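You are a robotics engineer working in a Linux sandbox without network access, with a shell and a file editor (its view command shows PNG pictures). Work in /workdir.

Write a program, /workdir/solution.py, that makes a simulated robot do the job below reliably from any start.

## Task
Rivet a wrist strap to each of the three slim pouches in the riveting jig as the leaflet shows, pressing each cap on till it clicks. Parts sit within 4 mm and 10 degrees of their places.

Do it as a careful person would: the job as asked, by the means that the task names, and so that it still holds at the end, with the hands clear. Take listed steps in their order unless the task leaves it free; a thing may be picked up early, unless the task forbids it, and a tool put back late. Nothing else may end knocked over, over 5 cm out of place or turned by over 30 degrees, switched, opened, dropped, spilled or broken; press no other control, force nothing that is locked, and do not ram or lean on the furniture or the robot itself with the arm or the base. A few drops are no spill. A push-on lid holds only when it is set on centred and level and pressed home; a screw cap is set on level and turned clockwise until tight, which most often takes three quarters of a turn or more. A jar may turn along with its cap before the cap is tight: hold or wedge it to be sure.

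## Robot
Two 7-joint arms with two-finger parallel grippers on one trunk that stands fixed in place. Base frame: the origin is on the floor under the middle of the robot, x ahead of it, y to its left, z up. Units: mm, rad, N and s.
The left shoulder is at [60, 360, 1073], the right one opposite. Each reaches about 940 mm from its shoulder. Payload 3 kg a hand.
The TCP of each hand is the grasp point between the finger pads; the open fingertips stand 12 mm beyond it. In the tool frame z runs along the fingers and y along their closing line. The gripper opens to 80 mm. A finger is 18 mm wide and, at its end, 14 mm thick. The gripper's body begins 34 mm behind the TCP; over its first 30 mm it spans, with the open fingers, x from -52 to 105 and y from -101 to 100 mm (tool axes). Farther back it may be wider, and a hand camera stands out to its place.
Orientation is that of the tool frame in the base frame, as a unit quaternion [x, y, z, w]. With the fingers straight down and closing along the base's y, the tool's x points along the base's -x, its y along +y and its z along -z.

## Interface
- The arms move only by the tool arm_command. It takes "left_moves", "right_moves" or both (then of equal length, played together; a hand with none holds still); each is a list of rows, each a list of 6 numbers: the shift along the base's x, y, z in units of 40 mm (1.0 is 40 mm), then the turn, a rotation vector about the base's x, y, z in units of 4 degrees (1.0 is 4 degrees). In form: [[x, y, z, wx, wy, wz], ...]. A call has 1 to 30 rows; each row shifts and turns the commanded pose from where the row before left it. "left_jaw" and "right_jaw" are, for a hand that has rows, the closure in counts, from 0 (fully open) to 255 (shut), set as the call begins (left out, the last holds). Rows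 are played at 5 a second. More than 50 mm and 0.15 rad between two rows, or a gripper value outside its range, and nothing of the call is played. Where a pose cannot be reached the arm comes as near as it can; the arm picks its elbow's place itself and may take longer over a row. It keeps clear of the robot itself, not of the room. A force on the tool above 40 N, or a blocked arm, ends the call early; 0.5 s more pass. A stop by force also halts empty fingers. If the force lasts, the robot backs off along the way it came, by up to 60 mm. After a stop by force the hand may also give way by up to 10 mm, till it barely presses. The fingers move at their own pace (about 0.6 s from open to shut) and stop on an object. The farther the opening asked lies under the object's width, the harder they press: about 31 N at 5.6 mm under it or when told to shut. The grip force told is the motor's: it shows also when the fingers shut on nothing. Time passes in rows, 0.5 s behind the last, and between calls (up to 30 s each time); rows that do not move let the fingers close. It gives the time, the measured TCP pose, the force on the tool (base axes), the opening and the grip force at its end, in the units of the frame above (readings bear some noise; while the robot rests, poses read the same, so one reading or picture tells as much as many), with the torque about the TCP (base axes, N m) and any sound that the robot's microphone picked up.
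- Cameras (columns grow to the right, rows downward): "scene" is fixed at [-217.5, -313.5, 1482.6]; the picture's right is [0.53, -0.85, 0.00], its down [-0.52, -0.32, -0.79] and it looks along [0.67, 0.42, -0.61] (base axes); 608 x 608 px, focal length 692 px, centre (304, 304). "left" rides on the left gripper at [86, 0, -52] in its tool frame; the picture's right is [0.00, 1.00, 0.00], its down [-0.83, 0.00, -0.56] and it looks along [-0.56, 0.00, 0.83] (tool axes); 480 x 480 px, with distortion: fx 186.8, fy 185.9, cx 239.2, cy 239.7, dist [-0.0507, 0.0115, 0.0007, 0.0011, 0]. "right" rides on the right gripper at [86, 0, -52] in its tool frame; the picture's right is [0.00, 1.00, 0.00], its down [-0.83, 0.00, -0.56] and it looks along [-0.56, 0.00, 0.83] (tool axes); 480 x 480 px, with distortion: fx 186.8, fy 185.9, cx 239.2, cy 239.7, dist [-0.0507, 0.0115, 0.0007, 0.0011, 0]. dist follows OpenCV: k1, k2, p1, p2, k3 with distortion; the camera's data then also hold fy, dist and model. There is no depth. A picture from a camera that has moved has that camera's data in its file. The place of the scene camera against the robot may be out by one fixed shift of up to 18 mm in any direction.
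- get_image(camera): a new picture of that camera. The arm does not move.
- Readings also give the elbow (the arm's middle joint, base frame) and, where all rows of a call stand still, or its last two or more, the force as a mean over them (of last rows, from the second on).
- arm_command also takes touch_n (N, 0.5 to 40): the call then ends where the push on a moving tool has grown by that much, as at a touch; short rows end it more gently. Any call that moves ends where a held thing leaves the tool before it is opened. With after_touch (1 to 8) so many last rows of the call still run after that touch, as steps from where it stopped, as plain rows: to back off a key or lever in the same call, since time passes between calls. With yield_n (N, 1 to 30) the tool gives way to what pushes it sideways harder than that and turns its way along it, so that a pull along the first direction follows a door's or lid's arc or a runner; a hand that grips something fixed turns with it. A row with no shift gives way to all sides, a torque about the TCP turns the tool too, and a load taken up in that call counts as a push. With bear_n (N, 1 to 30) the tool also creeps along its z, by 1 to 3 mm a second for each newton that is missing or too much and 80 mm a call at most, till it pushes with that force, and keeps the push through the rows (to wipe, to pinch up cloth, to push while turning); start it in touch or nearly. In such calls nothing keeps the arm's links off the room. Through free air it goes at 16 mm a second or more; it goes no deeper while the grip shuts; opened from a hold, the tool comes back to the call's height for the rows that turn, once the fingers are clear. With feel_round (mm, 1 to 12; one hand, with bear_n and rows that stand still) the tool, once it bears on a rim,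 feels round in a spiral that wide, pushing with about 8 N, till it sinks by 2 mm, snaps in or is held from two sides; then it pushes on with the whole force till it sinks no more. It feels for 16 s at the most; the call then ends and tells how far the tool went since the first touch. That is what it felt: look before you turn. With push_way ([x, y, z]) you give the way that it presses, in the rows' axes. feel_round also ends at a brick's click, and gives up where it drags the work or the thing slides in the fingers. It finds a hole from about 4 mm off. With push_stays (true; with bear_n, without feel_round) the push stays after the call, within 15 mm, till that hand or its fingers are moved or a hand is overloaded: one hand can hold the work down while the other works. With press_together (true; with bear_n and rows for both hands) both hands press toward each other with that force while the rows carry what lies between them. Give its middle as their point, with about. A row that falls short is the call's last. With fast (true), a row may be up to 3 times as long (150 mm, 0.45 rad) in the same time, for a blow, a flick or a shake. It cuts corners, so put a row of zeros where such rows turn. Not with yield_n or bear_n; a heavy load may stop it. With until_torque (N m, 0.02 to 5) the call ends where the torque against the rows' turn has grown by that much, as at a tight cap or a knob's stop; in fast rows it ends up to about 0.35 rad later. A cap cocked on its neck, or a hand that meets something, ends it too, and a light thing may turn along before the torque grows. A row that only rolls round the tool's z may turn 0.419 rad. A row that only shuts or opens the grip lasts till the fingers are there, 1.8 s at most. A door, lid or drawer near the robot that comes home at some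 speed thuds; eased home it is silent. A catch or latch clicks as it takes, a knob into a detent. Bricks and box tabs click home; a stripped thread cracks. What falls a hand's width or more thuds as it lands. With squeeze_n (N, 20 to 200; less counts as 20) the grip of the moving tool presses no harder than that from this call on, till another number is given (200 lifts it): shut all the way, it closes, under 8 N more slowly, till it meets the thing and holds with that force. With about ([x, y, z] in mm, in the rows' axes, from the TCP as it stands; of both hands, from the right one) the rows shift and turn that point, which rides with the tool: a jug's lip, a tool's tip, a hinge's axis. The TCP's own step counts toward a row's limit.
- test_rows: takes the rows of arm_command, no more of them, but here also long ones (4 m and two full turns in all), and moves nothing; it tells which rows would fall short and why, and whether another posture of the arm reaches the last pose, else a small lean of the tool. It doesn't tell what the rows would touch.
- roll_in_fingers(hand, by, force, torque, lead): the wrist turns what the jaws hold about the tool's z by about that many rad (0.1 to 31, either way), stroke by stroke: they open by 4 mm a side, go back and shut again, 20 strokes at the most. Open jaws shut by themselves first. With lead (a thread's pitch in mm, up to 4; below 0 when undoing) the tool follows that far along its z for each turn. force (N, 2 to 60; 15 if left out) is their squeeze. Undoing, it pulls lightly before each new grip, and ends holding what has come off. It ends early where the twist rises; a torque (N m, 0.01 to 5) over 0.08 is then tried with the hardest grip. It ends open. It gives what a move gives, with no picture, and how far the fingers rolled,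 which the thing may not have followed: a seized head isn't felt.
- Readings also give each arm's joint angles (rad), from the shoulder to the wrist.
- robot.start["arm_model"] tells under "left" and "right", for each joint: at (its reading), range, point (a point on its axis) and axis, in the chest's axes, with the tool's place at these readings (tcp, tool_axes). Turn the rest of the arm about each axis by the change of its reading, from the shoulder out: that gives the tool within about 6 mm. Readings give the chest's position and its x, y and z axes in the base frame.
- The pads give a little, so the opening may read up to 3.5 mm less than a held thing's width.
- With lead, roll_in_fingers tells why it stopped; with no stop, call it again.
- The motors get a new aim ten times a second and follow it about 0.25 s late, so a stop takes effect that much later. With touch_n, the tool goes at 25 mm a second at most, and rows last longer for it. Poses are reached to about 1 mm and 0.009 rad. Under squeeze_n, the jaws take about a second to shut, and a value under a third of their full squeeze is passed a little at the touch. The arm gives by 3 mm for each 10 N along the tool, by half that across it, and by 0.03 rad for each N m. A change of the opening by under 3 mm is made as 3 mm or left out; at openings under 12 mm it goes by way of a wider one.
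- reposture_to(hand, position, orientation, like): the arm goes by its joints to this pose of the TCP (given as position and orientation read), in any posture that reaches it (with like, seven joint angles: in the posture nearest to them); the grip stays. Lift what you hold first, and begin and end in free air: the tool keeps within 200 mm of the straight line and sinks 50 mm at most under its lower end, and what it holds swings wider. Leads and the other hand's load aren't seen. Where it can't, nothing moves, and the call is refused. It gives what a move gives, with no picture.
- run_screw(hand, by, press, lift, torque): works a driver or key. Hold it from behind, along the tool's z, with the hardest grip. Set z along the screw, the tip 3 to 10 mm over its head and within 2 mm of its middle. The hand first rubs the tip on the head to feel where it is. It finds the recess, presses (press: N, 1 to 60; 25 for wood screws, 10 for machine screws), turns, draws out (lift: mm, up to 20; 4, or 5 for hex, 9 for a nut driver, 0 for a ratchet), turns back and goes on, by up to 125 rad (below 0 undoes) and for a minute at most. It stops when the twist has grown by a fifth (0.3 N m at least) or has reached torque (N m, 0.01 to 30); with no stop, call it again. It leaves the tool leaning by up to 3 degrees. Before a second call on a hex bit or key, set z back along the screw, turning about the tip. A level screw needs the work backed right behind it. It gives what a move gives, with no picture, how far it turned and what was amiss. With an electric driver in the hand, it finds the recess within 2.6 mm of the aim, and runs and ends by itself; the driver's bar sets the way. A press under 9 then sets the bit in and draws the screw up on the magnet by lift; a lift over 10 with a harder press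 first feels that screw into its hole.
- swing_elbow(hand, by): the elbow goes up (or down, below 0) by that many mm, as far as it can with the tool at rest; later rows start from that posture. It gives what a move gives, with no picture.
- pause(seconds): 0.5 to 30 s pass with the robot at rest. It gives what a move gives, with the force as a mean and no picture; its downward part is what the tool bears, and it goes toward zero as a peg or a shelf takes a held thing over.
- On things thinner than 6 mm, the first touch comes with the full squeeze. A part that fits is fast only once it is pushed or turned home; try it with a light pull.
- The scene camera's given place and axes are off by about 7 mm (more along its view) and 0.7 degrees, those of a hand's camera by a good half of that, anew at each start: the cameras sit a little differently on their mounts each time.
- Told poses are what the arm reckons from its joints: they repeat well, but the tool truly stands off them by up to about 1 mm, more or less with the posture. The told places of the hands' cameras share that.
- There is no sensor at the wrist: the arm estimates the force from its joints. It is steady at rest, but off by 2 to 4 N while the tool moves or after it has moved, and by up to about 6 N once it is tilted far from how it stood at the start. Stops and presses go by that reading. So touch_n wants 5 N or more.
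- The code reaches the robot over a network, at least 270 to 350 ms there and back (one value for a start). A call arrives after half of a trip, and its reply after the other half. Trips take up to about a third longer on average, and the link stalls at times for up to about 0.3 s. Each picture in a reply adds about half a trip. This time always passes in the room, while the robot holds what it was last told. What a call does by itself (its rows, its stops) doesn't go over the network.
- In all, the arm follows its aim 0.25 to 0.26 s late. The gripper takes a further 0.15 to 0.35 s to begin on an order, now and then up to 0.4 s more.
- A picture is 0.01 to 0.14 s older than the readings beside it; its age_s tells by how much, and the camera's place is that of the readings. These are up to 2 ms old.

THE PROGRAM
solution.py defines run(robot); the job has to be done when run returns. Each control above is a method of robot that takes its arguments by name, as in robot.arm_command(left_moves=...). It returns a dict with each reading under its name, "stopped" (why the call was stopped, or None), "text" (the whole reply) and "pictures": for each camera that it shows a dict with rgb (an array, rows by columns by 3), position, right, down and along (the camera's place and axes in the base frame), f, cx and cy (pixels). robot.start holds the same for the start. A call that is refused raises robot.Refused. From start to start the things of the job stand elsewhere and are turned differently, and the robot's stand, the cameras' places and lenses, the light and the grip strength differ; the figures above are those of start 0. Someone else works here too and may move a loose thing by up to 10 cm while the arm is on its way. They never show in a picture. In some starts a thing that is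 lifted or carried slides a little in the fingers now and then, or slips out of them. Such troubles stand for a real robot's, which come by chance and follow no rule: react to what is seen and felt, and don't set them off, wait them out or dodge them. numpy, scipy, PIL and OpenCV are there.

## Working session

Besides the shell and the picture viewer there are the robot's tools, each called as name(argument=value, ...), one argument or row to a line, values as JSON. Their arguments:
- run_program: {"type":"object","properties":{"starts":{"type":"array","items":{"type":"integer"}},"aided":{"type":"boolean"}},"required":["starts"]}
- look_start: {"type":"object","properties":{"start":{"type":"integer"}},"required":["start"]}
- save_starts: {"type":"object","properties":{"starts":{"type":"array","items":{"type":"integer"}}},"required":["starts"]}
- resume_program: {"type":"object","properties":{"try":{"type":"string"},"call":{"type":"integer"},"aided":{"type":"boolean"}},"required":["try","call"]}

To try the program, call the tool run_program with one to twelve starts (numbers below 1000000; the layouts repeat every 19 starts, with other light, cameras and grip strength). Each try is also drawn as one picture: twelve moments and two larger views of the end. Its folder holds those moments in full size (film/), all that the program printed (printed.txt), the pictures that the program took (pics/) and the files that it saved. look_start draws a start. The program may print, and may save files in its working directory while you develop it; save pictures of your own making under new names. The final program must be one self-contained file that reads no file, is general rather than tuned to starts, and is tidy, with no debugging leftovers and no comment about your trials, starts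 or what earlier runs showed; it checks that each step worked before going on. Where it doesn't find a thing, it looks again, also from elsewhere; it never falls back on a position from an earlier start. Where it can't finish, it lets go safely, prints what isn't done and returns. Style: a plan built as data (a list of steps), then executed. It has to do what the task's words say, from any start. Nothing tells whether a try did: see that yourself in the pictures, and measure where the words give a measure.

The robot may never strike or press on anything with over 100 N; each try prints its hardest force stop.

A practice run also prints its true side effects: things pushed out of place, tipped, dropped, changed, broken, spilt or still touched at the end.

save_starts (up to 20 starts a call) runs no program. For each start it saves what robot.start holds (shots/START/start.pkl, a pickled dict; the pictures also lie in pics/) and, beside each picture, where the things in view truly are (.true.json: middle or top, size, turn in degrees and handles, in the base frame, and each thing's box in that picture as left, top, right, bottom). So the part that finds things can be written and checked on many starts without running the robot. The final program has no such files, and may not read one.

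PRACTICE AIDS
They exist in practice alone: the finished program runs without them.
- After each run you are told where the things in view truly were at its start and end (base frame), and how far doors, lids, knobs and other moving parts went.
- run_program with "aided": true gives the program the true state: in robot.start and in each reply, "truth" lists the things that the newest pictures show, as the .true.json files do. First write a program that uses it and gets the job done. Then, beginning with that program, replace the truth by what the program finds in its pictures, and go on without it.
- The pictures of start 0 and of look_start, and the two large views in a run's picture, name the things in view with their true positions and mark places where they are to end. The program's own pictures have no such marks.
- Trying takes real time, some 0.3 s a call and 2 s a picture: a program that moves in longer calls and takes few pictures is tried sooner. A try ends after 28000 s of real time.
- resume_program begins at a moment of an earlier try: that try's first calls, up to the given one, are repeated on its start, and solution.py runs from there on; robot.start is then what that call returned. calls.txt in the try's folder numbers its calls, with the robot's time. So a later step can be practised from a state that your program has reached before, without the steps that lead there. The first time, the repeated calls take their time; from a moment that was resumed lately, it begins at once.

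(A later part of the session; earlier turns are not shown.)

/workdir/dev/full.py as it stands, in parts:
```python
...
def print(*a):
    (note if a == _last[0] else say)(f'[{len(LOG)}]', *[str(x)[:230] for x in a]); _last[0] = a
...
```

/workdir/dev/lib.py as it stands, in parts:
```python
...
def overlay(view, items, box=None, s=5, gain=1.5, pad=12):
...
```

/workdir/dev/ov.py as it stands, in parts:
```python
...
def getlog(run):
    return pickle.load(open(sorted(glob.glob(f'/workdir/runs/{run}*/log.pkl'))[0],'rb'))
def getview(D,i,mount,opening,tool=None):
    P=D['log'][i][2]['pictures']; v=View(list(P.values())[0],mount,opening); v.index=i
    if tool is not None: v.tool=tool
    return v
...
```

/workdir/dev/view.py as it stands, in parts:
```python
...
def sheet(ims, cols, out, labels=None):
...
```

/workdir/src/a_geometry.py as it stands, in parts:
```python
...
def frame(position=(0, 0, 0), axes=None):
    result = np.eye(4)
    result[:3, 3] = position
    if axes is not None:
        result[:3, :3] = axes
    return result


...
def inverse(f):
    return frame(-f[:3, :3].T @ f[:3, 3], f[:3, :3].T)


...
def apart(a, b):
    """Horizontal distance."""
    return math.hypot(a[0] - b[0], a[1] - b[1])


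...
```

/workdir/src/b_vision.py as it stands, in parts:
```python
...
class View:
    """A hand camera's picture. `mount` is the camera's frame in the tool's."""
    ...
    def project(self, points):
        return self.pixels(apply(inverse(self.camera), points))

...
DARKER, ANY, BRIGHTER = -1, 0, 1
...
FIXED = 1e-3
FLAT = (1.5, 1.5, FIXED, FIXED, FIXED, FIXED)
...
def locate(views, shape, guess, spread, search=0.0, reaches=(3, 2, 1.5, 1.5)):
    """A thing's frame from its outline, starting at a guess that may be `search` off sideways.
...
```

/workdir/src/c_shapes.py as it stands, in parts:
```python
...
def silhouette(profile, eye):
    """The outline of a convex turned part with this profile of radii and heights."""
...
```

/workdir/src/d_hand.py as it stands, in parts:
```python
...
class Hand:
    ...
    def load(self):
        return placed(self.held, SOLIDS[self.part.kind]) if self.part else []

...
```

```bash
cd /workdir && cat src/f_finding.py src/g_grips.py dev/rec.py
```

```text
# ---------------------------------------------------------------- finding things

STEEL_TINT = (-0.01, -0.055)


def tints(view):
    """Logarithms of red and blue against green, with the gripper's grey body as neutral."""
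    logs = np.log(view.smooth + 4)
    tint = np.dstack([logs[..., 0] - logs[..., 1], logs[..., 2] - logs[..., 1]])
    return tint - np.median(tint[-25:].reshape(-1, 2), axis=0)


def redness(view):
    """How much redder than the green table top each pixel is."""
    red = tints(view)[..., 0]
    return red - np.percentile(red[view.hidden == 0], 15)


def darkness(view, width):
    """Logarithm of how much darker each pixel is than what surrounds things of this many pixels."""
    green = np.log(cv2.GaussianBlur(view.rgb[..., 1], (0, 0), 1.0) + 4)
    return cv2.morphologyEx(green, cv2.MORPH_BLACKHAT, np.ones((width, width), np.uint8))


def shine(view):
    """How much each pixel looks like steel: grey without being dark, or a small glint; more so at an edge."""
    grey = soft(np.linalg.norm(tints(view) - STEEL_TINT, axis=-1), 0.12, 0.04)
    logs = np.log(view.smooth + 4)
    glint = logs[..., 1] - np.log(cv2.medianBlur(view.smooth[..., 1].astype(np.uint8), 21) + 4.0)
    edge = np.hypot(cv2.Sobel(logs, -1, 1, 0), cv2.Sobel(logs, -1, 0, 1)).max(-1)
    return np.minimum(np.maximum(grey, soft(glint, 0.1, 0.4)), soft(darkness(view, 41), 0.75, 0.45)) + np.tanh(edge / 0.32)


def soft(values, low, high):
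    """From -1 at `low` to 1 at `high`."""
    return np.clip(2 * (values - low) / (high - low) - 1, -1, 1).astype(np.float32)


class Chart:
    """A level grid of cells, onto which pictures are laid as if seen from straight above."""

    def __init__(self, base, xs, ys, z, cell):
        self.cell = cell
        xs, ys = np.arange(*xs, cell), np.arange(*ys, cell)
        self.points = apply(base, np.stack([*np.meshgrid(xs, ys, indexing='ij'), np.full((len(xs), len(ys)), z)], -1))
        self.yaw = yaw_of(base)

    def lay(self, view, image, jig=None):
        """The image's value at each cell, and how finely the picture shows the cell (0: not at all)."""
        seen = apply(inverse(view.camera), self.points)
        uv = view.pixels(seen)
        shown = view.shows(uv) & (np.hypot(seen[..., 0], seen[..., 1]) < 2 * seen[..., 2])
        if jig is not None:
            shown &= ~behind_leaflet(view.camera[:3, 3], self.points, jig)
        reach = np.linalg.norm(seen, axis=-1)
        return sample(image, uv), shown * (view.camera[2, 3] - self.points[..., 2]) * (200 / reach) ** 3 / 200

    def merge(self, views, feature, jig=None, doubt=1e-3, unseen=0):
        laid = [self.lay(view, feature(view), jig) for view in views] + [(unseen, doubt)]
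        return (sum(value * weight for value, weight in laid) / sum(weight for _, weight in laid)).astype(np.float32)

    def kernel(self, patches, yaw):
        """Patches are (low corner, high corner, value); later ones cover earlier ones."""
        half = int(max(np.hypot(*np.abs([low, high]).max(0)) for low, high, _ in patches) / self.cell) + 1
        steps = np.arange(-half, half + 1) * self.cell
        local = np.stack(np.meshgrid(steps, steps, indexing='ij'), -1) @ turn(0, 0, yaw)[:2, :2]
        kernel = np.zeros(local.shape[:2], np.float32)
        for low, high, value in patches:
            kernel[((local >= low) & (local <= high)).all(-1)] = value
        for sign in (1, -1):
            kernel[kernel * sign > 0] /= 2 * max(abs(kernel[kernel * sign > 0].sum()), 1)
        return kernel

    def match(self, values, patches, yaws):
        """For each cell the best agreement (up to 1) with a pattern centred there, and its yaw."""
        stack = np.stack([cv2.filter2D(values, -1, self.kernel(patches, yaw), borderType=cv2.BORDER_CONSTANT) for yaw in yaws])
        return stack.max(0), np.asarray(yaws)[stack.argmax(0)]

    def peaks(self, score, least, spacing, yaws=None):
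        """The best places in falling order."""
        score, found = score.copy(), []
        while score.max() > least and len(found) < 12:
            cell = np.unravel_index(score.argmax(), score.shape)
            place = self.points[cell]
            found.append(Found(level(*place, self.yaw + (0 if yaws is None else yaws[cell])), float(score[cell])))
            score[np.linalg.norm(self.points - place, axis=-1) < spacing] = -np.inf
        return found


def behind_leaflet(eye, points, jig):
    local = inverse(jig @ LEAFLET)
    eye, points = apply(local, eye), apply(local, points)
    share = eye[0] / np.minimum(eye[0] - points[..., 0], -1e-6)
    crossing = eye[1] + share * (points[..., 1] - eye[1])
    return (points[..., 0] > -5) & (np.minimum(np.abs(crossing), np.abs(points[..., 1]) - 3) < LEAFLET_HALF + 5)


def spot_jig(view):
    chart = Chart(np.eye(4), (150, 1000), (-550, 850), TABLE_ABOUT + PLATE[2], 3.0)
    x, y, _ = PLATE
    patches = [((-x - 25, -y - 15), (x - 10, y + 15), -1), ((-x, -y), (x, y), 1)]
    score, yaws = chart.match(chart.merge([view], lambda v: soft(redness(v), 0.05, 0.17)), patches, span(-15, 15, 3))
    return [Found(found.frame @ level(0, 0, -PLATE[2]), found.support) for found in chart.peaks(score, 0.55, 200, yaws)]


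def spot_board(views, jig):
    chart = Chart(jig, (-300, 300), (-650, -100), BOARD[2], 2.5)
    x, y, _ = BOARD
    patches = [((-x - 12, -y - 12), (x + 12, y + 12), -1), ((-x, -y), (x, y), 1)]
    patches += [((TAB_X - 12, row - 9), (TAB_X + 9, row + 9), -1) for row in BOARD_ROWS]
    values = chart.merge(views, lambda v: soft(redness(v), 0.12, 0.24), jig)
    score, yaws = chart.match(values, patches, span(-60, 60, 3))
    return [Found(found.frame @ level(0, 0, -BOARD[2]), found.support) for found in chart.peaks(score, 0.5, 200, yaws)]


def spot_pouches(views, room):
    """Frames at the pouches' middles; which end has the flap is left open."""
    chart = Chart(room.jig, *TABLE_TOP, 14.0, 2.5)
    x, y = (np.subtract(POUCH_HIGH, POUCH_LOW) / 2)[:2]
    patches = [((-x - 10, -y - 10), (x + 10, y + 10), -1), ((-x, -y), (x, y), 1)]
    values = chart.merge(views, lambda v: np.minimum(soft(darkness(v, 121), 0.2, 0.6), soft(redness(v), 0.03, 0.1)), room.jig)
    score, yaws = chart.match(values, patches, span(-90, 86, 4))
    return [Found(found.frame @ level(0, 0, -14), found.support) for found in chart.peaks(score, 0.5, 55, yaws)]


def spot_steel(views, room):
    """Places where something small and steely lies that is not a known thing."""
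    chart = Chart(room.jig, (-215, 225), TABLE_TOP[1], 0.0, 1.5)
    chart.points[..., 2] = room.floor(chart.points) + 4
    views = [view.without(room.fixtures()) for view in views]
    values = chart.merge(views, shine, room.jig, 0.02, -1)
    middle = chart.match(values, [((-4.6, -4.6), (4.6, 4.6), 1)], [0])[0]
    around = np.sort([chart.match(values, [((8.5, -4), (14, 4), 1)], [yaw])[0] for yaw in span(0, 330, 30)], axis=0)
    return [Found(found.frame @ level(0, 0, -4), found.support) for found in chart.peaks(middle - around[-3:].mean(0), 0.2, 14)]


POST_POSTURES = ((0, [0], FLAT),
                 (40, span(0, 340, 20), (1.5, 1.5, 1.5, 10, 10, FIXED)),
                 (109, span(0, 345, 15), (0.5, 1.5, 1.5, 10, FIXED, FIXED)))


def resting_post(place, lean, azimuth):
    """Frame of a post with its middle over a place on the floor and its stem leaning toward an azimuth."""
    axes = turn(0, 0, azimuth) @ turn(0, lean, 0)
    lowest = apply(frame(axes=axes), [(6, 0, 0), (6, 0, POST_HEAD), (2, 0, POST_LENGTH)])[:, 2].min()
    return frame(place - axes[:, 2] * (4, 4, 0) - (0, 0, lowest), axes)


def best_views(views, place, count):
    """The views that show a place from nearest by."""
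    ring = place + 9 * circle((0, 0, 0.5), 1, ANY, 6)[:, :3]
    clear = [view for view in views if view.shows(view.project(ring)).all() and apply(inverse(view.camera), place)[2] > 20]
    return sorted(clear, key=lambda view: np.linalg.norm(view.camera[:3, 3] - place))[:count]


def settle_post(views, guess, search=4.0):
    """How a post near this place on the floor stands, leans or lies."""
    steps = span(-search, search, 1.0)
    results = []
    for lean, azimuths, spread in POST_POSTURES:
        ranked = []
        for azimuth in azimuths:
            posed = resting_post(guess[:3, 3], lean, azimuth)
            stack = shifted(posed, grid(steps, steps, [0]))
            total = sum(scores(view, post_shape(apply(inverse(posed), view.camera[:3, 3])), inverse(view.camera) @ stack) for view in views)
            ranked.append((total.max() / len(views), stack[total.argmax()]))
        for score, posed in sorted(ranked, key=lambda entry: -entry[0])[:3]:
            found = locate(views, post_shape, posed, spread, 0, (2, 1.5, 1.5))
            if not lean or lean_of(found.frame) > 25:
                results.append((score + found.support + (0 if lean else 0.1), found))
    return max(results, key=lambda entry: entry[0])[1]


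def settle_pouch(views, guess):
    """Which way round a pouch lies whose middle is near this frame."""
    ends = [guess @ level(0, 0, 0, yaw) @ level(-POUCH_MIDDLE[0], -POUCH_MIDDLE[1], 0) for yaw in (0, 180)]
    fits = [locate(views, pouch_shape, end, (3, 3, FIXED, FIXED, FIXED, 4), 6, (4, 3, 2, 1.5, 1.5)).frame for end in ends]
    return max((locate(views, flap_shape, end, (0.5, 0.5, FIXED, FIXED, FIXED, 0.5), 0, (1.5,)) for end in fits), key=lambda found: found.support)


def settle_tab(views, guess):
    """Which way a tab lies whose steel stud is near this place on the floor."""
    steps = span(-4, 4, 1.0)
    stack = np.concatenate([shifted(guess @ level(0, 0, 0, yaw) @ level(-TAB_STUD, 0, 0), grid(steps, steps, [0])) for yaw in span(0, 358, 2)])
    outline = tab_shape(np.array([0, 0, 100.0]))
    total = sum(scores(view, outline, inverse(view.camera) @ stack) for view in views)
    return locate(views, tab_shape, stack[total.argmax()], (1.5, 1.5, 1 if len(views) > 1 else FIXED, FIXED, FIXED, 3))


def settle_cap(views, guess):
    return locate(views, cap_shape, guess, (1.5, 1.5, 1 if len(views) > 1 else FIXED, FIXED, FIXED, FIXED), 5)


# ---------------------------------------------------------------- grips

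Grip = namedtuple('Grip', 'pose opening width grade')
Grip.__doc__ = """A way to take a part, with the jaws' opening before and their width on it. `grade`
tells how often the part has then to be set down and taken anew before it can go into the jig."""

YAWS = sorted(span(-120, 120, 10), key=abs)
TILTS = (-30.0, 48.0)
STEM_WIDTH, HEAD_WIDTH, CAP_WIDTH, TAB_WIDTH, POUCH_WIDTH = 3.4, 11.0, 11.7, 20.8, 46.5


def post_grips(place):
    """By the stem; in a corner, with one finger sweeping it in. A lying post is taken by its head
    with the hand leaning, so that it can be stood up, or else it is first moved into the open."""
    lean, azimuth = lean_of(place), heading(place[:3, 2])
    head, stem, tip = apply(place, [(0, 0, 2), (0, 0, POST_HEAD + 1), (0, 0, POST_LENGTH)])
    if lean < 10:
        for yaw in YAWS:
            yield Grip(pose_at(stem, (5, 0, FINGERTIP), yaw), 20, STEM_WIDTH, 0)
        for along, aside, tilt, yaw in itertools.product((0, -5), (0, 15, 34), (-5, -10, -20), span(-40, 40, 5)):
            yield Grip(pose_at(stem, (along, aside, FINGERTIP + 1), yaw, tilt), min(OPEN, 20 + 2 * aside), STEM_WIDTH, 1)
            yield Grip(pose_at(stem, (along, -aside, FINGERTIP + 1), yaw, tilt), min(OPEN, 20 + 2 * aside), STEM_WIDTH, 1)
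    elif lean < 70:
        for side, tilt in itertools.product((1, -1), (0, 10, 20, 30)):
            above_head = apply(place, (0, 0, POST_HEAD + 1 + abs(lean - tilt) / 10))
            yield Grip(pose_at(above_head, (side * (4 - tilt / 5), 0, FINGERTIP), azimuth + 90 - 90 * side, side * tilt), 22, STEM_WIDTH, 1)
    else:
        yield Grip(pose_at(head, (-5, 0, 8.7), azimuth, 45), 24, HEAD_WIDTH, 1)
        yield Grip(pose_at(head, (3, 0, 9.3), azimuth + 180, -28), 24, HEAD_WIDTH, 1)
        under = np.r_[tip[:2], bottom(placed(place, SOLIDS['post']))]
        for askew, half_turn in itertools.product((0, 10, -10, 20, -20, 30, -30), (0, 180)):
            yield Grip(pose_at(under, (0, 0, FINGERTIP + 1), azimuth + half_turn + askew), 18 + abs(askew) / 10, STEM_WIDTH, 2)


def pouch_grips(place):
    """Across the body; for the jig, from the flap's end, where the camera sees the hole."""
    for tilt, along, half_turn in itertools.product((0, -20, 20, 40), (55, 75, 95, 35, 115, 25), (0, 180)):
        pose = pose_at(apply(place, (along, POUCH_MIDDLE[1], 15 + abs(tilt) / 15)), (0, 0, 0), yaw_of(place) + half_turn, tilt)
        yield Grip(pose, 68, POUCH_WIDTH, int((tilt, along, half_turn) != (0, 55, 0)))


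def tab_grips(place):
    for half_turn in (0, 180):
        yield Grip(pose_at(apply(place, (-1, 0, 0)), (0, 0, FINGERTIP + 0.6), yaw_of(place) + half_turn), 32, TAB_WIDTH, half_turn // 180)


def cap_grips(place):
    for tilt, yaw in itertools.product((0, -15), YAWS):
        yield Grip(pose_at(place[:3, 3], (0, 0, FINGERTIP + 0.8 - tilt / 8), yaw, tilt), 26, CAP_WIDTH, int(tilt != 0))


Kind = namedtuple('Kind', 'spot mark settle height views shape spread grips centre')
Kind.__doc__ = """How a part is found: `spot` gives places where its `mark` may be, and `settle` its frame from
so many `views` at this `height`. How it is measured from nearby: its `shape` and the `spread` of the
fit. How it is taken: its `grips`, which bring its `centre` midway between the fingers."""
KINDS = {
    'post': Kind(spot_steel, (0, 0, 4), settle_post, 105, 3, post_shape, FLAT, post_grips, (0, 0, 8)),
    'pouch': Kind(spot_pouches, (*POUCH_MIDDLE, 0), settle_pouch, 150, 1, pouch_shape, FLAT_TURNING, pouch_grips, (*POUCH_MIDDLE, 0)),
    'tab': Kind(spot_steel, (TAB_STUD, 0, 0), settle_tab, 120, 2, tab_shape, FLAT_TURNING, tab_grips, (0, 0, 0)),
    'cap': Kind(spot_steel, (0, 0, 0), settle_cap, 105, 2, cap_shape, FLAT, cap_grips, (0, 0, 0)),
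}


def footprint(part):
    """A level frame under a part's mark, at the height of its underside."""
    return level(*apply(part.frame, KINDS[part.kind].mark)[:2], bottom(part.solid[:2]), yaw_of(part.frame))


def wound(hand, pose):
    """The pose with its yaw counted the way that the wrist can turn."""
    middle = heading(pose[:2] - hand.shoulder[:2]) - 45 * hand.side
    return np.r_[pose[:3], middle + wrap(pose[3] - middle), pose[4]]


def choose_grip(room, part, hands, able, limit=math.inf, spent=()):
    """The easiest hand and grip for a part, or None. Only the `able` hands reach its place in the
    jig. Setting the part down once counts 10 toward the limit, a tight place up to 20."""
    options = []
    for rank, hand in enumerate(hands):
        grips = [grip._replace(pose=wound(hand, grip.pose), grade=max(grip.grade, int(hand not in able)))
                 for grip in KINDS[part.kind].grips(part.frame) if 10 * grip.grade < limit]
        gaps = room.gaps(hand, [grip.pose for grip in grips], 40, only_tall=True) if grips else []
        for grip, gap in zip(grips, gaps):
            effort = (10 * grip.grade + 1.2 * max(0, 20 - gap) + 0.05 * max(0, 80 - reach_margin(hand, grip.pose)) + rank
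                      + 0.01 * (abs(grip.pose[3]) + abs(grip.pose[4])) + 0.1 * (grip.opening - grips[0].opening)
                      + 8 * sum(hand is used and np.abs(grip.pose - pose).max() < 8 for used, pose in spent))
            if effort < limit and gap > 2.5:
                options.append((effort, hand, grip))
    for _, hand, grip in sorted(options, key=lambda option: option[0]):
        if room.allows(hand, grip.pose, grip.opening, (), part, tall=2.5):
            return hand, grip
    return None


def level_tilt(held):
    """The tilt that comes nearest to making a held part upright."""
    return float(np.clip(math.degrees(math.atan2(held[0, 2], -held[2, 2])), *TILTS))


def is_free(room, part, place):
    """Whether a part could lie at this place on the table, well apart from the other things."""
    pieces = placed(place, SOLIDS[part.kind])
    points = np.vstack([apply(inverse(room.jig) @ middle, corners(-half, half))[:, :2] for middle, half in pieces])
    low, high = np.transpose(TABLE_TOP)
    frames, halves = (np.array(column) for column in zip(*pieces))
    return (points > low + 25).all() and (points < high - 25).all() and separation(frames[None], halves, room.things(but=part))[0] > 25


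def choose_rest(room, hand, hands, able):
    """A pose that sets the held part down where it can be taken in a better grip, and its frame there."""
    part, held, grip, load = hand.part, hand.held, hand.grip, hand.load[:2]
    tilt = level_tilt(held) if grip.grade < 2 else grip.pose[4]
    height = room.table - bottom(placed(tool_frame((0, 0, 0, 0, tilt)), hand_solid(grip.opening) + load))
    twist = yaw_of(tool_frame((0, 0, 0, 0, tilt)) @ held)
    yaws = sorted(span(-180, 165, 15), key=lambda yaw: yaw ** 2 + wrap(yaw + twist) ** 2)
    spots = sorted(apply(room.jig, grid(span(-170, 50, 20), span(-430, 610, 20), [0])), key=lambda spot: apart(spot, hand.pose))
    for spot, yaw in itertools.product(spots, yaws):
        pose = wound(hand, np.r_[spot[:2], height, yaw, tilt])
        rest = tool_frame(pose) @ held
        if grip.grade < 2:
            rest = level(*rest[:2, 3], room.table, yaw_of(rest))
        if reach_margin(hand, pose) > 40 and is_free(room, part, rest) and room.allows(hand, raised(pose, 8), grip.opening, load, part, low=8):
            before, part.frame = part.frame, rest
            better = choose_grip(room, part, hands, able, 10 * max(grip.grade - 1, 0) + 4)
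            part.frame = before
            if better:
                return pose, rest
    raise Trouble(f'no free spot for the {part.kind}')


# ======== development only
import pickle, time, traceback
np.set_printoptions(precision=2, suppress=True, linewidth=220)
LOG, FITS, ROOMS = [], [], []
import builtins
NOTES = open('notes.txt', 'w')
def say(*a): builtins.print(*a); builtins.print(*a, file=NOTES, flush=True)
def note(*a): builtins.print(*a, file=NOTES, flush=True)
class Recorder:
    def __init__(self, robot):
        self._r = robot; self.start = robot.start; self.Refused = robot.Refused
        self.truth = robot.start.get('truth'); LOG.append(('start', {}, dict(robot.start))); self.verbose = True
    def __getattr__(self, name):
        def call(**kw):
            rep = getattr(self._r, name)(**kw)
            LOG.append((name, kw, dict(rep)))
            if rep.get('truth'): self.truth = rep['truth']
            if name == 'get_image':
                for p in rep['pictures'].values(): p['index'] = len(LOG) - 1
            elif name != 'test_rows' and (self.verbose or rep.get('stopped')):
                h = kw.get('hand') or ('right' if 'right_moves' in kw else 'left')
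                extra = {k: v for k, v in rep.items() if not k.startswith(('left', 'right', 'chest')) and k not in ('time_s', 'text', 'pictures', 'stopped', 'truth')}
                opts = {k: v for k, v in kw.items() if 'moves' not in k}
                note(f'  #{len(LOG)-1} t={rep["time_s"]} {h[0]}', rep[h + '_position'], 'F', rep[h + '_force'], 'w', rep[h + '_gripper_width'], opts or '', (rep['stopped'] or '')[:150], {k[:25]: str(v)[:200] for k, v in extra.items() if not k.startswith('stop')} or '')
            return rep
        return call
    def things(self, word):
        return [t for t in self.truth if word in t['name'] and 'size' in t]
_View_init = View.__init__
def _init(self, picture, mount, opening):
    _View_init(self, picture, mount, opening); self.index = picture.get('index', 0)
View.__init__ = _init
_locate = locate
def locate(views, shape, guess, spread, *a, **k):
    f = _locate(views, shape, guess, spread, *a, **k)
    FITS.append(dict(views=[(v.index, v.mount, v.opening) for v in views], shape=shape.__name__, outline=shape(apply(inverse(f.frame), views[0].camera[:3, 3])), tools=[v.tool for v in views], guess=guess, spread=spread, a=a, k=k, frame=f.frame, support=f.support))
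    note(f'  fit{len(FITS)-1} {shape.__name__} pics {[v.index for v in views]} at', f.frame[:3, 3], f'yaw {yaw_of(f.frame):.1f} lean {lean_of(f.frame):.1f} moved', f.frame[:3, 3] - guess[:3, 3], f'support {f.support:.2f}')
    return f
def dev_run(robot, body):
    rec = Recorder(robot)
    try:
        body(rec)
    except Exception:
        say(traceback.format_exc())
    finally:
        pickle.dump(dict(log=LOG, fits=FITS, rooms=ROOMS), open('log.pkl', 'wb'))
```

```bash
cd /workdir && cat dev/t42.py dev/tr2.py dev/ov.py; ls runs | tail -30; ls runs/023_start66; grep -n "cap" runs/023_start66/notes.txt | head -60
```

```text
import glob,re,sys,numpy as np
from scipy.optimize import minimize
np.set_printoptions(precision=2,suppress=True,linewidth=200)
SN={'pouch':3.3,'tab':2.5,'cap':1.8}
rounds={k:[] for k in SN}
for d in sorted(sum((glob.glob(f'/workdir/runs/{p}*') for p in sys.argv[1:]),[])):
    cur=None;last=None
    for l in open(d+'/notes.txt'):
        if l.startswith('  fit') or l.startswith('=='): cur=None
        if l.startswith('  #') and "'touch_n': 5" in l: last=None
        m=re.match(r'height (\w+) (\S+) off \[\s*(\S+)\s+(\S+)\s*\] (\w+)',l)
        if m and m[1] in SN:
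            if cur is None: cur=[]; rounds[m[1]].append((d[-2:],m[5],cur))
            e=(float(m[2]),float(m[3]),float(m[4]))
            if last is None: cur.append(e)
            else: cur[-1]=e
            last=e
rng=np.random.default_rng(0); Z=rng.normal(size=(3000,2))
for k,R in rounds.items():
    print(k,' '.join(f"{n}{h[0]}{next((i+1 for i,e in enumerate(c) if e[0]<SN[k]),'X')}" for n,h,c in R))
    ok=np.array([next(e for e in c if e[0]<SN[k]) for n,h,c in R if any(e[0]<SN[k] for e in c)])
    print('   success height',np.percentile(ok[:,0],[0,10,50,90,100]),'off mean',ok[:,1:].mean(0),'sd',ok[:,1:].std(0),' fail heights',np.percentile([e[0] for n,h,c in R for e in c if e[0]>=SN[k]],[0,10,50,90,100]))
    def nll(x):
        H=x[:2]+Z*np.abs(x[2:4]); t=0
        for n,h,c in R:
            p=np.ones(len(H))
            for e in c:
                s=1/(1+np.exp((np.hypot(*(H-e[1:]).T)-x[4])/0.15))*0.97+0.01
                if e[0]<SN[k]: p*=s; break
                p*=1-s
            t-=np.log(p.mean()+1e-4)
        return t
    print('   bias,sd,radius',minimize(nll,[0,0,.4,.4,.6],method='Nelder-Mead',options=dict(maxfev=500,initial_simplex=np.array([0,0,.4,.4,.6])+np.vstack([np.zeros(5),0.3*np.eye(5)]))).x)
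from ov import *
D=getlog(sys.argv[1]); a,b=int(sys.argv[2]),int(sys.argv[3]); words=sys.argv[4].split(',')
only=len(sys.argv)>5
for i in range(a,b):
    n,kw,r=D['log'][i]
    if n!='arm_command' or (only and 'touch_n' not in kw): continue
    h='right' if 'right_moves' in kw else 'left'; p=np.array(r[h+'_position']); o=f"{i} {p.round(1)} F{np.round(r[h+'_force']).astype(int)} w{r[h+'_gripper_width']} {kw.get('touch_n','')}"
    for t in r.get('truth') or []:
        if any(w in t['name'] for w in words) and 'size' in t and apart(t['centre'],p)<(70 if 'post' in t['name'] else 30): o+=f" |{t['name'][-4:]} {np.array(t['centre']).astype(int)} y{t['yaw']:.0f} t{t['tilt']}"
    print(o)
from lib import *
import sys,glob
def getlog(run):
    return pickle.load(open(sorted(glob.glob(f'/workdir/runs/{run}*/log.pkl'))[0],'rb'))
def getview(D,i,mount,opening,tool=None):
    P=D['log'][i][2]['pictures']; v=View(list(P.values())[0],mount,opening); v.index=i
    if tool is not None: v.tool=tool
    return v
def fitpics(D,ks,size=310,gain=1.5,first=False):
    ims=[];lab=[]
    for k in ks:
        f=D['fits'][k]
        for n,(i,m,o) in enumerate(f['views'][:1 if first else 9]):
            v=getview(D,i,m,o,f['tools'][n]); placed=inverse(v.camera)@f['frame']
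            out=globals()[f['shape']](inverse(placed)[:3,3]) if n else f['outline']
            ims.append(overlay(v,[(out,placed)],None,size,gain)); lab.append(f"{k} {f['shape']} pic{i} {f['support']:.2f}")
    return ims,lab
if __name__=='__main__':
    D=getlog(sys.argv[1]); ks=[int(a) for a in sys.argv[2:]] or range(len(D['fits']))
    ims,lab=fitpics(D,ks); sheet(ims,5,'a.png',lab)
014_start21
014_start4
014_start5
015_start6
016_start0
017_start0
018_start0
019_start0
020_start40
020_start42
020_start45
020_start53
021_start45
022_start40
022_start42
022_start45
022_start53
023_start58
023_start62
023_start63
023_start66
023_start67
023_start68
023_start70
023_start71
023_start72
023_start73
023_start74
023_start75
024_start74
calls.txt
film
film.png
log.pkl
notes.txt
pics
printed.txt
solution.py
39:== find the posts, tabs and caps (call 30)
333:== set a cap on the left post (call 233)
334:grip cap [ 624.45 -123.98  759.11] left Grip(pose=array([ 624.45, -123.98,  771.91,    0.  ,    0.  ]), opening=26, width=11.7, grade=0)
337:  fit86 cap_shape pics [235] at [ 625.8  -123.32  759.11] yaw -5.8 lean 0.0 moved [ 1.36  0.66 -0.  ] support 0.93
343:  fit88 cap_shape pics [240] at [574.8  209.74 786.47] yaw -5.9 lean 0.1 moved [ 1.05 -0.08 -0.  ] support 1.00
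347:height cap 3.1 off [0.38 0.43] left
348:height cap 3.1 off [0.38 0.43] left
349:height cap 3.1 off [0.38 0.43] left
353:height cap 3.2 off [-0.52  0.13] left
354:height cap 3.2 off [-0.52  0.13] left
355:height cap 3.2 off [-0.52  0.13] left
359:height cap 3.1 off [ 0.68 -0.47] left
360:height cap 3.1 off [ 0.68 -0.47] left
361:height cap 3.1 off [ 0.68 -0.47] left
365:height cap 3.2 off [1.28 0.53] left
366:height cap 3.2 off [1.28 0.53] left
367:height cap 3.2 off [1.28 0.53] left
371:height cap 3.0 off [-1.22 -0.67] left
372:height cap 3.0 off [-1.22 -0.67] left
373:height cap 3.0 off [-1.22 -0.67] left
377:height cap 2.6 off [ 2.45 -0.27] left
378:height cap 2.6 off [ 2.45 -0.27] left
379:height cap 2.6 off [ 2.45 -0.27] left
383:height cap 3.1 off [-0.22  1.23] left
384:height cap 3.1 off [-0.22  1.23] left
385:height cap 3.1 off [-0.22  1.23] left
389:height cap 3.1 off [-0.62 -1.27] left
390:height cap 3.1 off [-0.62 -1.27] left
391:height cap 3.1 off [-0.62 -1.27] left
395:height cap 2.6 off [ 2.28 -0.07] left
396:height cap 2.6 off [ 2.28 -0.07] left
397:height cap 2.6 off [ 2.28 -0.07] left
401:height cap 3.0 off [-1.42  0.23] left
402:height cap 3.0 off [-1.42  0.23] left
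403:height cap 3.0 off [-1.42  0.23] left
408:  fit90 cap_shape pics [274] at [572.84 209.16 786.49] yaw -5.9 lean 0.1 moved [-0.07 -0.16 -0.  ] support 1.00
412:height cap 3.5 off [ 0.31 -0.24] left
413:height cap 3.5 off [ 0.31 -0.24] left
414:height cap 3.5 off [ 0.31 -0.24] left
418:height cap 3.4 off [-0.19  0.66] left
419:height cap 3.4 off [-0.19  0.66] left
420:height cap 3.4 off [-0.19  0.66] left
424:height cap 3.4 off [ 0.01 -0.84] left
425:height cap 3.4 off [ 0.01 -0.84] left
426:height cap 3.4 off [ 0.01 -0.84] left
430:height cap 0.3 off [0.71 0.06] left
431:height cap 0.3 off [0.71 0.06] left
434:  fit91 cap_shape pics [289] at [570.46 209.84 768.11] yaw 0.0 lean 0.0 moved [-0.16  0.64 -0.  ] support 1.00
435:== press the left cap till it clicks (call 290)
449:== set a cap on the middle post (call 301)
450:grip cap [ 619.4  -173.73  759.11] right Grip(pose=array([ 619.4 , -173.73,  771.91,    0.  ,    0.  ]), opening=26, width=11.7, grade=1)
453:  fit92 cap_shape pics [303] at [ 620.61 -173.25  759.11] yaw -5.8 lean 0.0 moved [1.21 0.47 0.  ] support 0.93
465:  fit93 cap_shape pics [314, 316] at [ 446.29 -275.88  740.51] yaw -66.8 lean 0.0 moved [-0.4  0.2  0.4] support 0.68
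466:examined cap [ 446.7  -276.08  740.11] -> [ 446.29 -275.88  740.51] -67 0 0.6801685115788614
467:grip cap [ 446.29 -275.88  740.51] left Grip(pose=array([ 446.29, -275.88,  753.31,    0.  ,    0.  ]), opening=26, width=11.7, grade=0)
470:  fit94 cap_shape pics [319] at [ 445.69 -275.49  740.51] yaw -66.8 lean 0.0 moved [-0.6   0.39 -0.  ] support 0.83
476:  fit96 cap_shape pics [324] at [575.83 114.82 786.21] yaw -66.9 lean 0.0 moved [ 1.83 -0.27 -0.  ] support 1.00
480:height cap 3.3 off [ 0.87 -0.57] left
481:height cap 3.3 off [ 0.87 -0.57] left
482:height cap 3.3 off [ 0.87 -0.57] left
```

```bash
cd /workdir/dev && cat lib.py | head -40; cat > t43.py <<'E'
from ov import *
import glob,sys
rows=[]
for d in sorted(glob.glob('/workdir/runs/023*'))+sorted(glob.glob('/workdir/runs/022*')):
    D=pickle.load(open(d+'/log.pkl','rb')); F=D['fits']
    for k,f in enumerate(F):
        if f['shape']=='cap_shape' and k and F[k-1]['shape']=='bare_stem_shape':
            i=f['views'][0][0]; T=D['log'][i][2]['truth']
            cap=min((t for t in T if 'cap' in t['name'] and 'size' in t),key=lambda t:np.linalg.norm(np.array(t['centre'])-f['frame'][:3,3]))
            s=F[k-1]['frame'][:3,3]
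            posts=[t for t in T if 'post' in t['name'] and 'size' in t]
            if not posts: continue
            post=min(posts,key=lambda t:apart(t['centre'],s))
            if apart(post['centre'],s)>6: continue
            ec=f['frame'][:3,3]-cap['centre']; es=s-post['centre']
            rows.append(np.r_[ec,es,ec[:2]-es[:2],(f['frame']-f['guess'])[:2,3],(F[k-1]['frame']-F[k-1]['guess'])[:2,3]])
            if len(rows)<4: print(cap,post)
    print(d[-2:],len(rows),np.mean(rows[-3:],0).round(1))
rows=np.array(rows); print('cap err xyz, stem err xyz, rel xy, cap moved, stem moved'); print(rows.mean(0)); print(rows.std(0))
E
python t43.py
```

```text
import glob as _g
for _f in sorted(_g.glob('/workdir/src/[a-y]_*.py')):
    exec(compile(open(_f).read(), _f, 'exec'))
import pickle
from view import *
np.set_printoptions(precision=2,suppress=True,linewidth=200)
def overlay(view, items, box=None, s=5, gain=1.5, pad=12):
    marks=[]
    for k,(outline,placed) in enumerate(items):
        uv,n=trace(view,outline,placed)
        ok=view.shows(uv)
        marks+= [(u,v,[(255,0,0),(0,255,0),(255,255,0),(0,255,255)][k%4] if o else (255,0,255)) for (u,v),o in zip(uv,ok)]
    if box is None:
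        a=np.array([m[:2] for m in marks]); c=(a.min(0)+a.max(0))/2; r=int((a.max(0)-a.min(0)).max()/2+pad)
        box=(int(c[0]-r),int(c[1]-r),int(c[0]+r),int(c[1]+r))
        if s>50: s=s/(2*r)
    import view as V
    return V.grid(view.rgb,box,s,gain,0,marks)
grid=lambda *r: np.array(list(itertools.product(*r)),float)
def ray(v,u,w):
    K=np.array([[v.focal[0],0,v.centre[0]],[0,v.focal[1],v.centre[1]],[0,0,1.]])
    n=cv2.undistortPointsIter(np.array([[[u,w]]],float),K,np.array(v.dist),None,None,(3,30,1e-9))[0,0]
    return v.camera[:3,3],unit(v.camera[:3,:3]@np.r_[n,1])
def onplane(v,u,w,axis,val):
    o,d=ray(v,u,w); return o+d*(val-o[axis])/d[axis]
def cross2(a,b):
    (o,d),(p,e)=a,b; t=np.linalg.solve(np.c_[d[:2],-e[:2]],(p-o)[:2]); return (o+d*t[0])[:2]
{'name': 'rivet cap', 'centre': [426.0, 310.0, 789.0], 'size': [13.0, 13.0, 7.0], 'yaw': -85.0, 'tilt': 1, 'foot_top_z': [785.0, 793.0]} {'name': 'rivet post', 'centre': [420.0, 310.0, 764.0], 'size': [12.0, 12.0, 15.0], 'yaw': 15.0, 'tilt': 0, 'foot_top_z': [756.0, 771.0]}
{'name': 'rivet cap', 'centre': [421.0, 310.0, 790.0], 'size': [13.0, 13.0, 7.0], 'yaw': -85.0, 'tilt': 1, 'foot_top_z': [786.0, 793.0]} {'name': 'rivet post', 'centre': [420.0, 310.0, 764.0], 'size': [12.0, 12.0, 15.0], 'yaw': 15.0, 'tilt': 0, 'foot_top_z': [756.0, 771.0]}
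{'name': 'rivet cap', 'centre': [422.0, 214.0, 790.0], 'size': [13.0, 13.0, 7.0], 'yaw': -90.0, 'tilt': 0, 'foot_top_z': [786.0, 793.0]} {'name': 'rivet post', 'centre': [419.0, 215.0, 764.0], 'size': [12.0, 12.0, 15.0], 'yaw': 10.0, 'tilt': 0, 'foot_top_z': [756.0, 771.0]}
58 5 [ 1.5  0.1 -3.6  0.1 -0.1 -6.9  1.4  0.2  0.5  0.   0.1 -0.4]
62 8 [ 0.5 -0.8 -3.2 -0.4 -1.1 -7.1  1.   0.3  0.9  0.1 -0.4 -0.6]
63 9 [ 1.  -0.3 -3.6 -0.4 -0.9 -7.1  1.4  0.7  1.   0.1 -0.3 -0.6]
66 13 [ 1.1 -0.5 -3.1  0.2 -0.8 -7.1  0.9  0.3  0.5 -0.1  0.  -0.5]
67 16 [ 1.5 -0.5 -3.6 -0.4 -0.7 -7.1  1.8  0.2  1.3 -0.1 -0.2 -0.4]
68 18 [ 0.9  0.  -2.8 -0.5  0.3 -6.6  1.4 -0.2  0.8 -0.2 -0.2 -0.1]
70 21 [ 0.8 -0.4 -3.7 -1.1 -0.9 -6.9  1.9  0.4  1.1  0.2 -0.1 -0.2]
71 24 [ 1.5 -0.  -3.5  0.1 -0.6 -6.6  1.4  0.6  1.1 -0.1  0.1 -0.4]
72 27 [ 1.5 -0.6 -3.4 -0.2 -1.  -7.   1.8  0.4  1.  -0.1 -0.1 -0. ]
73 30 [ 1.8  0.2 -4.8  0.1  0.2 -8.2  1.7 -0.   1.5 -0.2 -0.4 -0.3]
74 36 [ 2.2 -0.7 -4.3 -0.2 -0.8 -7.3  2.4  0.1  1.  -0.2  0.2 -0.2]
75 41 [ 2.1  0.2 -3.8 -0.3 -0.2 -6.8  2.4  0.4  1.3  0.   0.1 -0.5]
40 44 [ 0.8 -0.2 -3.4 -0.3 -0.2 -6.8  1.1  0.1  0.9 -0.   0.1 -0.4]
42 47 [ 1.6 -0.2 -3.7  0.3 -0.6 -7.   1.3  0.4  0.6 -0.2  0.1  0.5]
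45 50 [ 0.6  1.1 -3.2 -0.4  0.5 -7.3  1.   0.6  0.2  0.1 -0.  -0.5]
53 52 [ 0.3  0.8 -3.5 -0.9  0.1 -7.2  1.2  0.7  0.2  0.1 -0.2 -0.5]
cap err xyz, stem err xyz, rel xy, cap moved, stem moved
[ 1.36 -0.14 -3.64 -0.26 -0.39 -7.05  1.62  0.25  0.91 -0.05 -0.12 -0.29]
[0.79 0.61 0.63 0.44 0.54 0.37 0.74 0.5  0.75 0.21 0.39 0.35]
```

```bash
cd /workdir/dev && cat > t44.py <<'E'
from ov import *
import glob,sys
ims=[];lab=[]
for run in ('023_start66','023_start74','023_start67','023_start71'):
    D=getlog(run); F=D['fits']; n=0
    for k,f in enumerate(F):
        if f['shape']=='cap_shape' and k and F[k-1]['shape']=='bare_stem_shape' and n<2:
            n+=1
            i,m,o=f['views'][0]; v=getview(D,i,m,o,f['tools'][0]); placed=inverse(v.camera)@f['frame']
            c=v.project(f['frame'][:3,3]); box=(int(c[0]-28),int(c[1]-28),int(c[0]+28),int(c[1]+28))
            if n==1:
                ims.append(overlay(v,[],box,6,1.3)); lab.append(run[-2:])
            ims.append(overlay(v,[(f['outline'],placed)],box,6,1.3)); lab.append(f'{k}')
sheet(ims,3,'a.png',lab)
E
python t44.py
```

```text
(no output)
```

View /workdir/tmp/a.png

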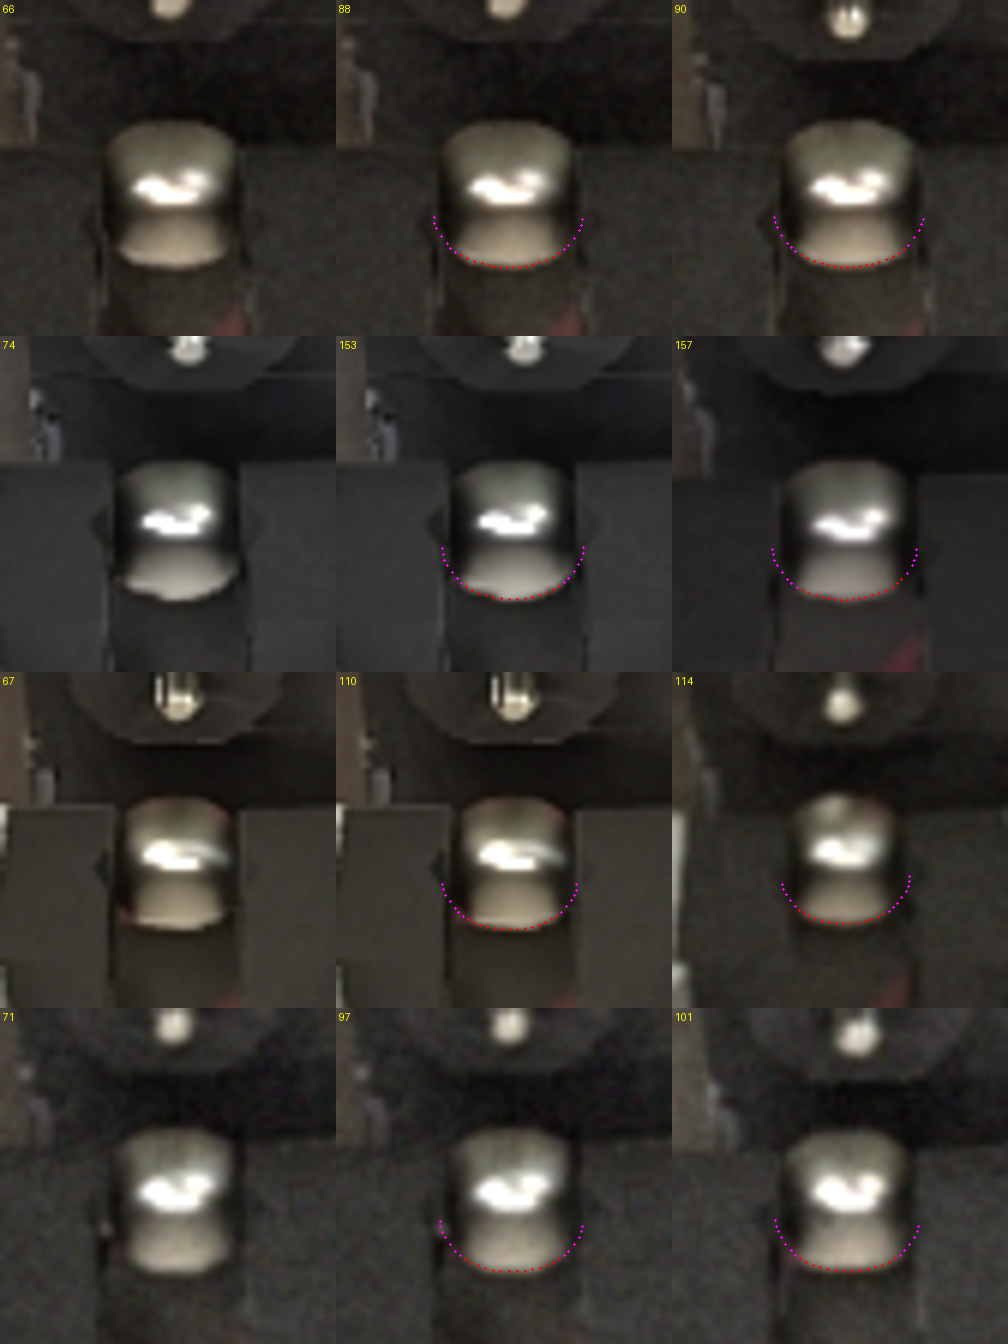

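```bash
cd /workdir/dev && cat > mkcaps.py <<'E'
from ov import *
import glob,sys
out=[]
for d in sorted(glob.glob('/workdir/runs/023*'))+sorted(glob.glob('/workdir/runs/022*')):
    D=pickle.load(open(d+'/log.pkl','rb')); F=D['fits']
    for k,f in enumerate(F):
        if f['shape']!='cap_shape' or len(f['views'])>1: continue
        i,m,o=f['views'][0]; T=D['log'][i][2]['truth']
        caps=[t for t in T if 'cap' in t['name'] and 'size' in t]
        if not caps: continue
        cap=min(caps,key=lambda t:np.linalg.norm(np.array(t['centre'])-f['frame'][:3,3]))
        if apart(cap['centre'],f['frame'][:3,3])>6: continue
        e=dict(run=d[-2:],k=k,pic=list(D['log'][i][2]['pictures'].values())[0],mount=m,opening=o,tool=f['tools'][0],guess=f['guess'],frame=f['frame'],cap=cap,kind='pick' if f['a'] and f['a'][0]==4 else 'leave')
        if F[k-1]['shape']=='bare_stem_shape':
            s=F[k-1]['frame'][:3,3]; posts=[t for t in T if 'post' in t['name'] and 'size' in t and apart(t['centre'],s)<6]
            if not posts: continue
            e.update(kind='held',stem=s,post=posts[0],stemguess=F[k-1]['guess'])
        out.append(e)
pickle.dump(out,open('/workdir/tmp/caps.pkl','wb')); print(Counter(e['kind'] for e in out))
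E
python mkcaps.py
cat > t45.py <<'E'
from ov import *
S=pickle.load(open('/workdir/tmp/caps.pkl','rb'))
for e in S:
    e['v']=View(e['pic'],e['mount'],e['opening']); e['v'].tool=e['tool']
def ev(name,shape,kinds=('pick','held','leave')):
    for kind in kinds:
        R=[]
        for e in S:
            if e['kind']!=kind: continue
            f=locate([e['v']],shape,e['guess'],(1,1,FIXED,FIXED,FIXED,FIXED) if kind=='held' else FLAT,{'pick':4,'held':3,'leave':0}[kind])
            err=(f.frame[:3,3]-e['cap']['centre'])[:2]
            if kind=='held': err=err-(e['stem']-e['post']['centre'])[:2]
            R.append(np.r_[err,f.support,(f.frame-e['guess'])[:2,3]])
        R=np.array(R); print(name,kind,len(R),'mean',R.mean(0),'sd',R.std(0),'min sup',R[:,2].min().round(2))
ev('old',cap_shape)
for P in (((6.4,0),(6.4,4.8),(5.7,6.0),(4.2,6.8),(2.2,7.2),(0.5,7.3)),((6.5,0),(6.5,5.2),(5.8,6.3),(4.2,7.0),(0.5,7.4))):
    def far(eye):
        o=silhouette(P,eye); return o[o[:,2]>3]
    def whole(eye):
        o=silhouette(P,eye); o[:,6]=BRIGHTER; return o
    def nearo(eye):
        o=silhouette(P,eye); o[:,6]=BRIGHTER; return o[o[:,2]<1]
    ev('far',far); ev('whole',whole,('held','leave')); ev('near',nearo,('held','leave'))
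E
python t45.py
```

```text
Counter({'held': 52, 'pick': 48, 'leave': 44})
old pick 48 mean [0.4  0.01 0.96 0.72 0.15] sd [0.55 0.58 0.04 0.52 0.6 ] min sup 0.83
old held 52 mean [ 1.62  0.25  0.99  0.91 -0.05] sd [0.74 0.5  0.02 0.75 0.21] min sup 0.92
old leave 44 mean [ 0.67 -0.16  0.99  0.43  0.26] sd [0.82 0.56 0.02 0.43 0.43] min sup 0.89
far pick 48 mean [-0.53 -0.03  0.94 -0.21  0.11] sd [0.55 0.59 0.06 0.5  0.59] min sup 0.81
far held 52 mean [ 0.41  0.22  0.99 -0.3  -0.08] sd [0.74 0.47 0.03 0.76 0.2 ] min sup 0.88
far leave 44 mean [-0.33 -0.19  1.   -0.57  0.23] sd [0.82 0.55 0.01 0.42 0.42] min sup 0.96
whole held 52 mean [ 0.58  0.22  0.97 -0.12 -0.08] sd [0.66 0.44 0.04 0.74 0.17] min sup 0.78
whole leave 44 mean [-0.32 -0.19  0.57 -0.55  0.23] sd [0.85 0.54 0.03 0.42 0.43] min sup 0.52
near held 52 mean [ 0.72  0.16  0.99  0.01 -0.14] sd [0.64 0.52 0.03 0.75 0.39] min sup 0.8
near leave 44 mean [ 3.11 -0.46  0.6   2.87 -0.04] sd [0.74 0.67 0.14 0.91 0.45] min sup 0.32
far pick 48 mean [-1.01 -0.07  0.9  -0.69  0.07] sd [0.54 0.59 0.06 0.49 0.59] min sup 0.74
far held 52 mean [-0.18  0.23  0.99 -0.89 -0.08] sd [0.74 0.51 0.02 0.76 0.27] min sup 0.92
far leave 44 mean [-0.85 -0.19  0.99 -1.09  0.23] sd [0.83 0.54 0.02 0.42 0.43] min sup 0.89
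whole held 52 mean [ 0.49  0.02  0.71 -0.22 -0.29] sd [0.68 0.61 0.17 0.75 0.47] min sup 0.4
whole leave 44 mean [-0.85 -0.2   0.55 -1.09  0.22] sd [0.83 0.53 0.02 0.42 0.43] min sup 0.48
near held 52 mean [ 0.82  0.2   0.99  0.11 -0.1 ] sd [0.63 0.43 0.04 0.74 0.18] min sup 0.83
near leave 44 mean [ 3.23 -0.48  0.61  2.99 -0.06] sd [0.81 0.61 0.13 0.95 0.44] min sup 0.35
```

```bash
cd /workdir/dev && cat > t46.py <<'E'
from ov import *
S=pickle.load(open('/workdir/tmp/caps.pkl','rb'))
P=((6.4,0),(6.4,4.8),(5.7,6.0),(4.2,6.8),(2.2,7.2),(0.5,7.3))
def whole(eye):
    o=silhouette(P,eye); o[:,6]=BRIGHTER; return o
R=[]
for a,e in zip(S,S[1:]):
    if e['kind']!='held' or a['kind']!='pick': continue
    v=View(e['pic'],e['mount'],e['opening']); v.tool=e['tool']
    f=locate([v],whole,e['guess'],(1,1,FIXED,FIXED,FIXED,FIXED),3)
    g=locate([v],whole,e['guess'],(1,1,3,FIXED,FIXED,FIXED),3)
    c=np.array(e['cap']['centre']); p=np.array(e['post']['centre'])
    R.append(np.r_[e['guess'][0,3]-c[0],f.frame[0,3]-c[0],g.frame[0,3]-c[0],e['stem'][0]-p[0],e['stemguess'][0,3]-p[0],e['guess'][2,3]+3.5-c[2],e['stem'][2]+7.5-p[2],int(e['run'])])
R=np.array(R); print(len(R),R.mean(0),R.std(0)); print(np.corrcoef(R[:,:7].T))
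for w in (0,.3,.5,.7,1):
    print(w,[ (round(float(np.mean(x)),2),round(float(np.std(x)),2)) for u in (0,.5,1) for x in [R[:,0]*(1-w)+R[:,1]*w-R[:,3]*u-R[:,4]*(1-u)]])
E
python t46.py
```

```text
45 [ 0.21  0.24  1.03 -0.31 -0.13 -0.09  0.44 62.76] [ 0.6   0.71  0.68  0.44  0.45  0.63  0.39 11.62]
[[ 1.    0.5   0.38  0.5   0.21 -0.22  0.02]
 [ 0.5   1.    0.74  0.43  0.3  -0.74 -0.2 ]
 [ 0.38  0.74  1.    0.43  0.3  -0.57 -0.38]
 [ 0.5   0.43  0.43  1.    0.64 -0.18 -0.16]
 [ 0.21  0.3   0.3   0.64  1.   -0.18 -0.32]
 [-0.22 -0.74 -0.57 -0.18 -0.18  1.    0.53]
 [ 0.02 -0.2  -0.38 -0.16 -0.32  0.53  1.  ]]
0 [(0.34, 0.67), (0.43, 0.58), (0.52, 0.54)]
0.3 [(0.35, 0.61), (0.44, 0.52), (0.53, 0.49)]
0.5 [(0.36, 0.61), (0.45, 0.53), (0.54, 0.5)]
0.7 [(0.36, 0.63), (0.45, 0.56), (0.54, 0.54)]
1 [(0.37, 0.72), (0.46, 0.66), (0.55, 0.65)]
```

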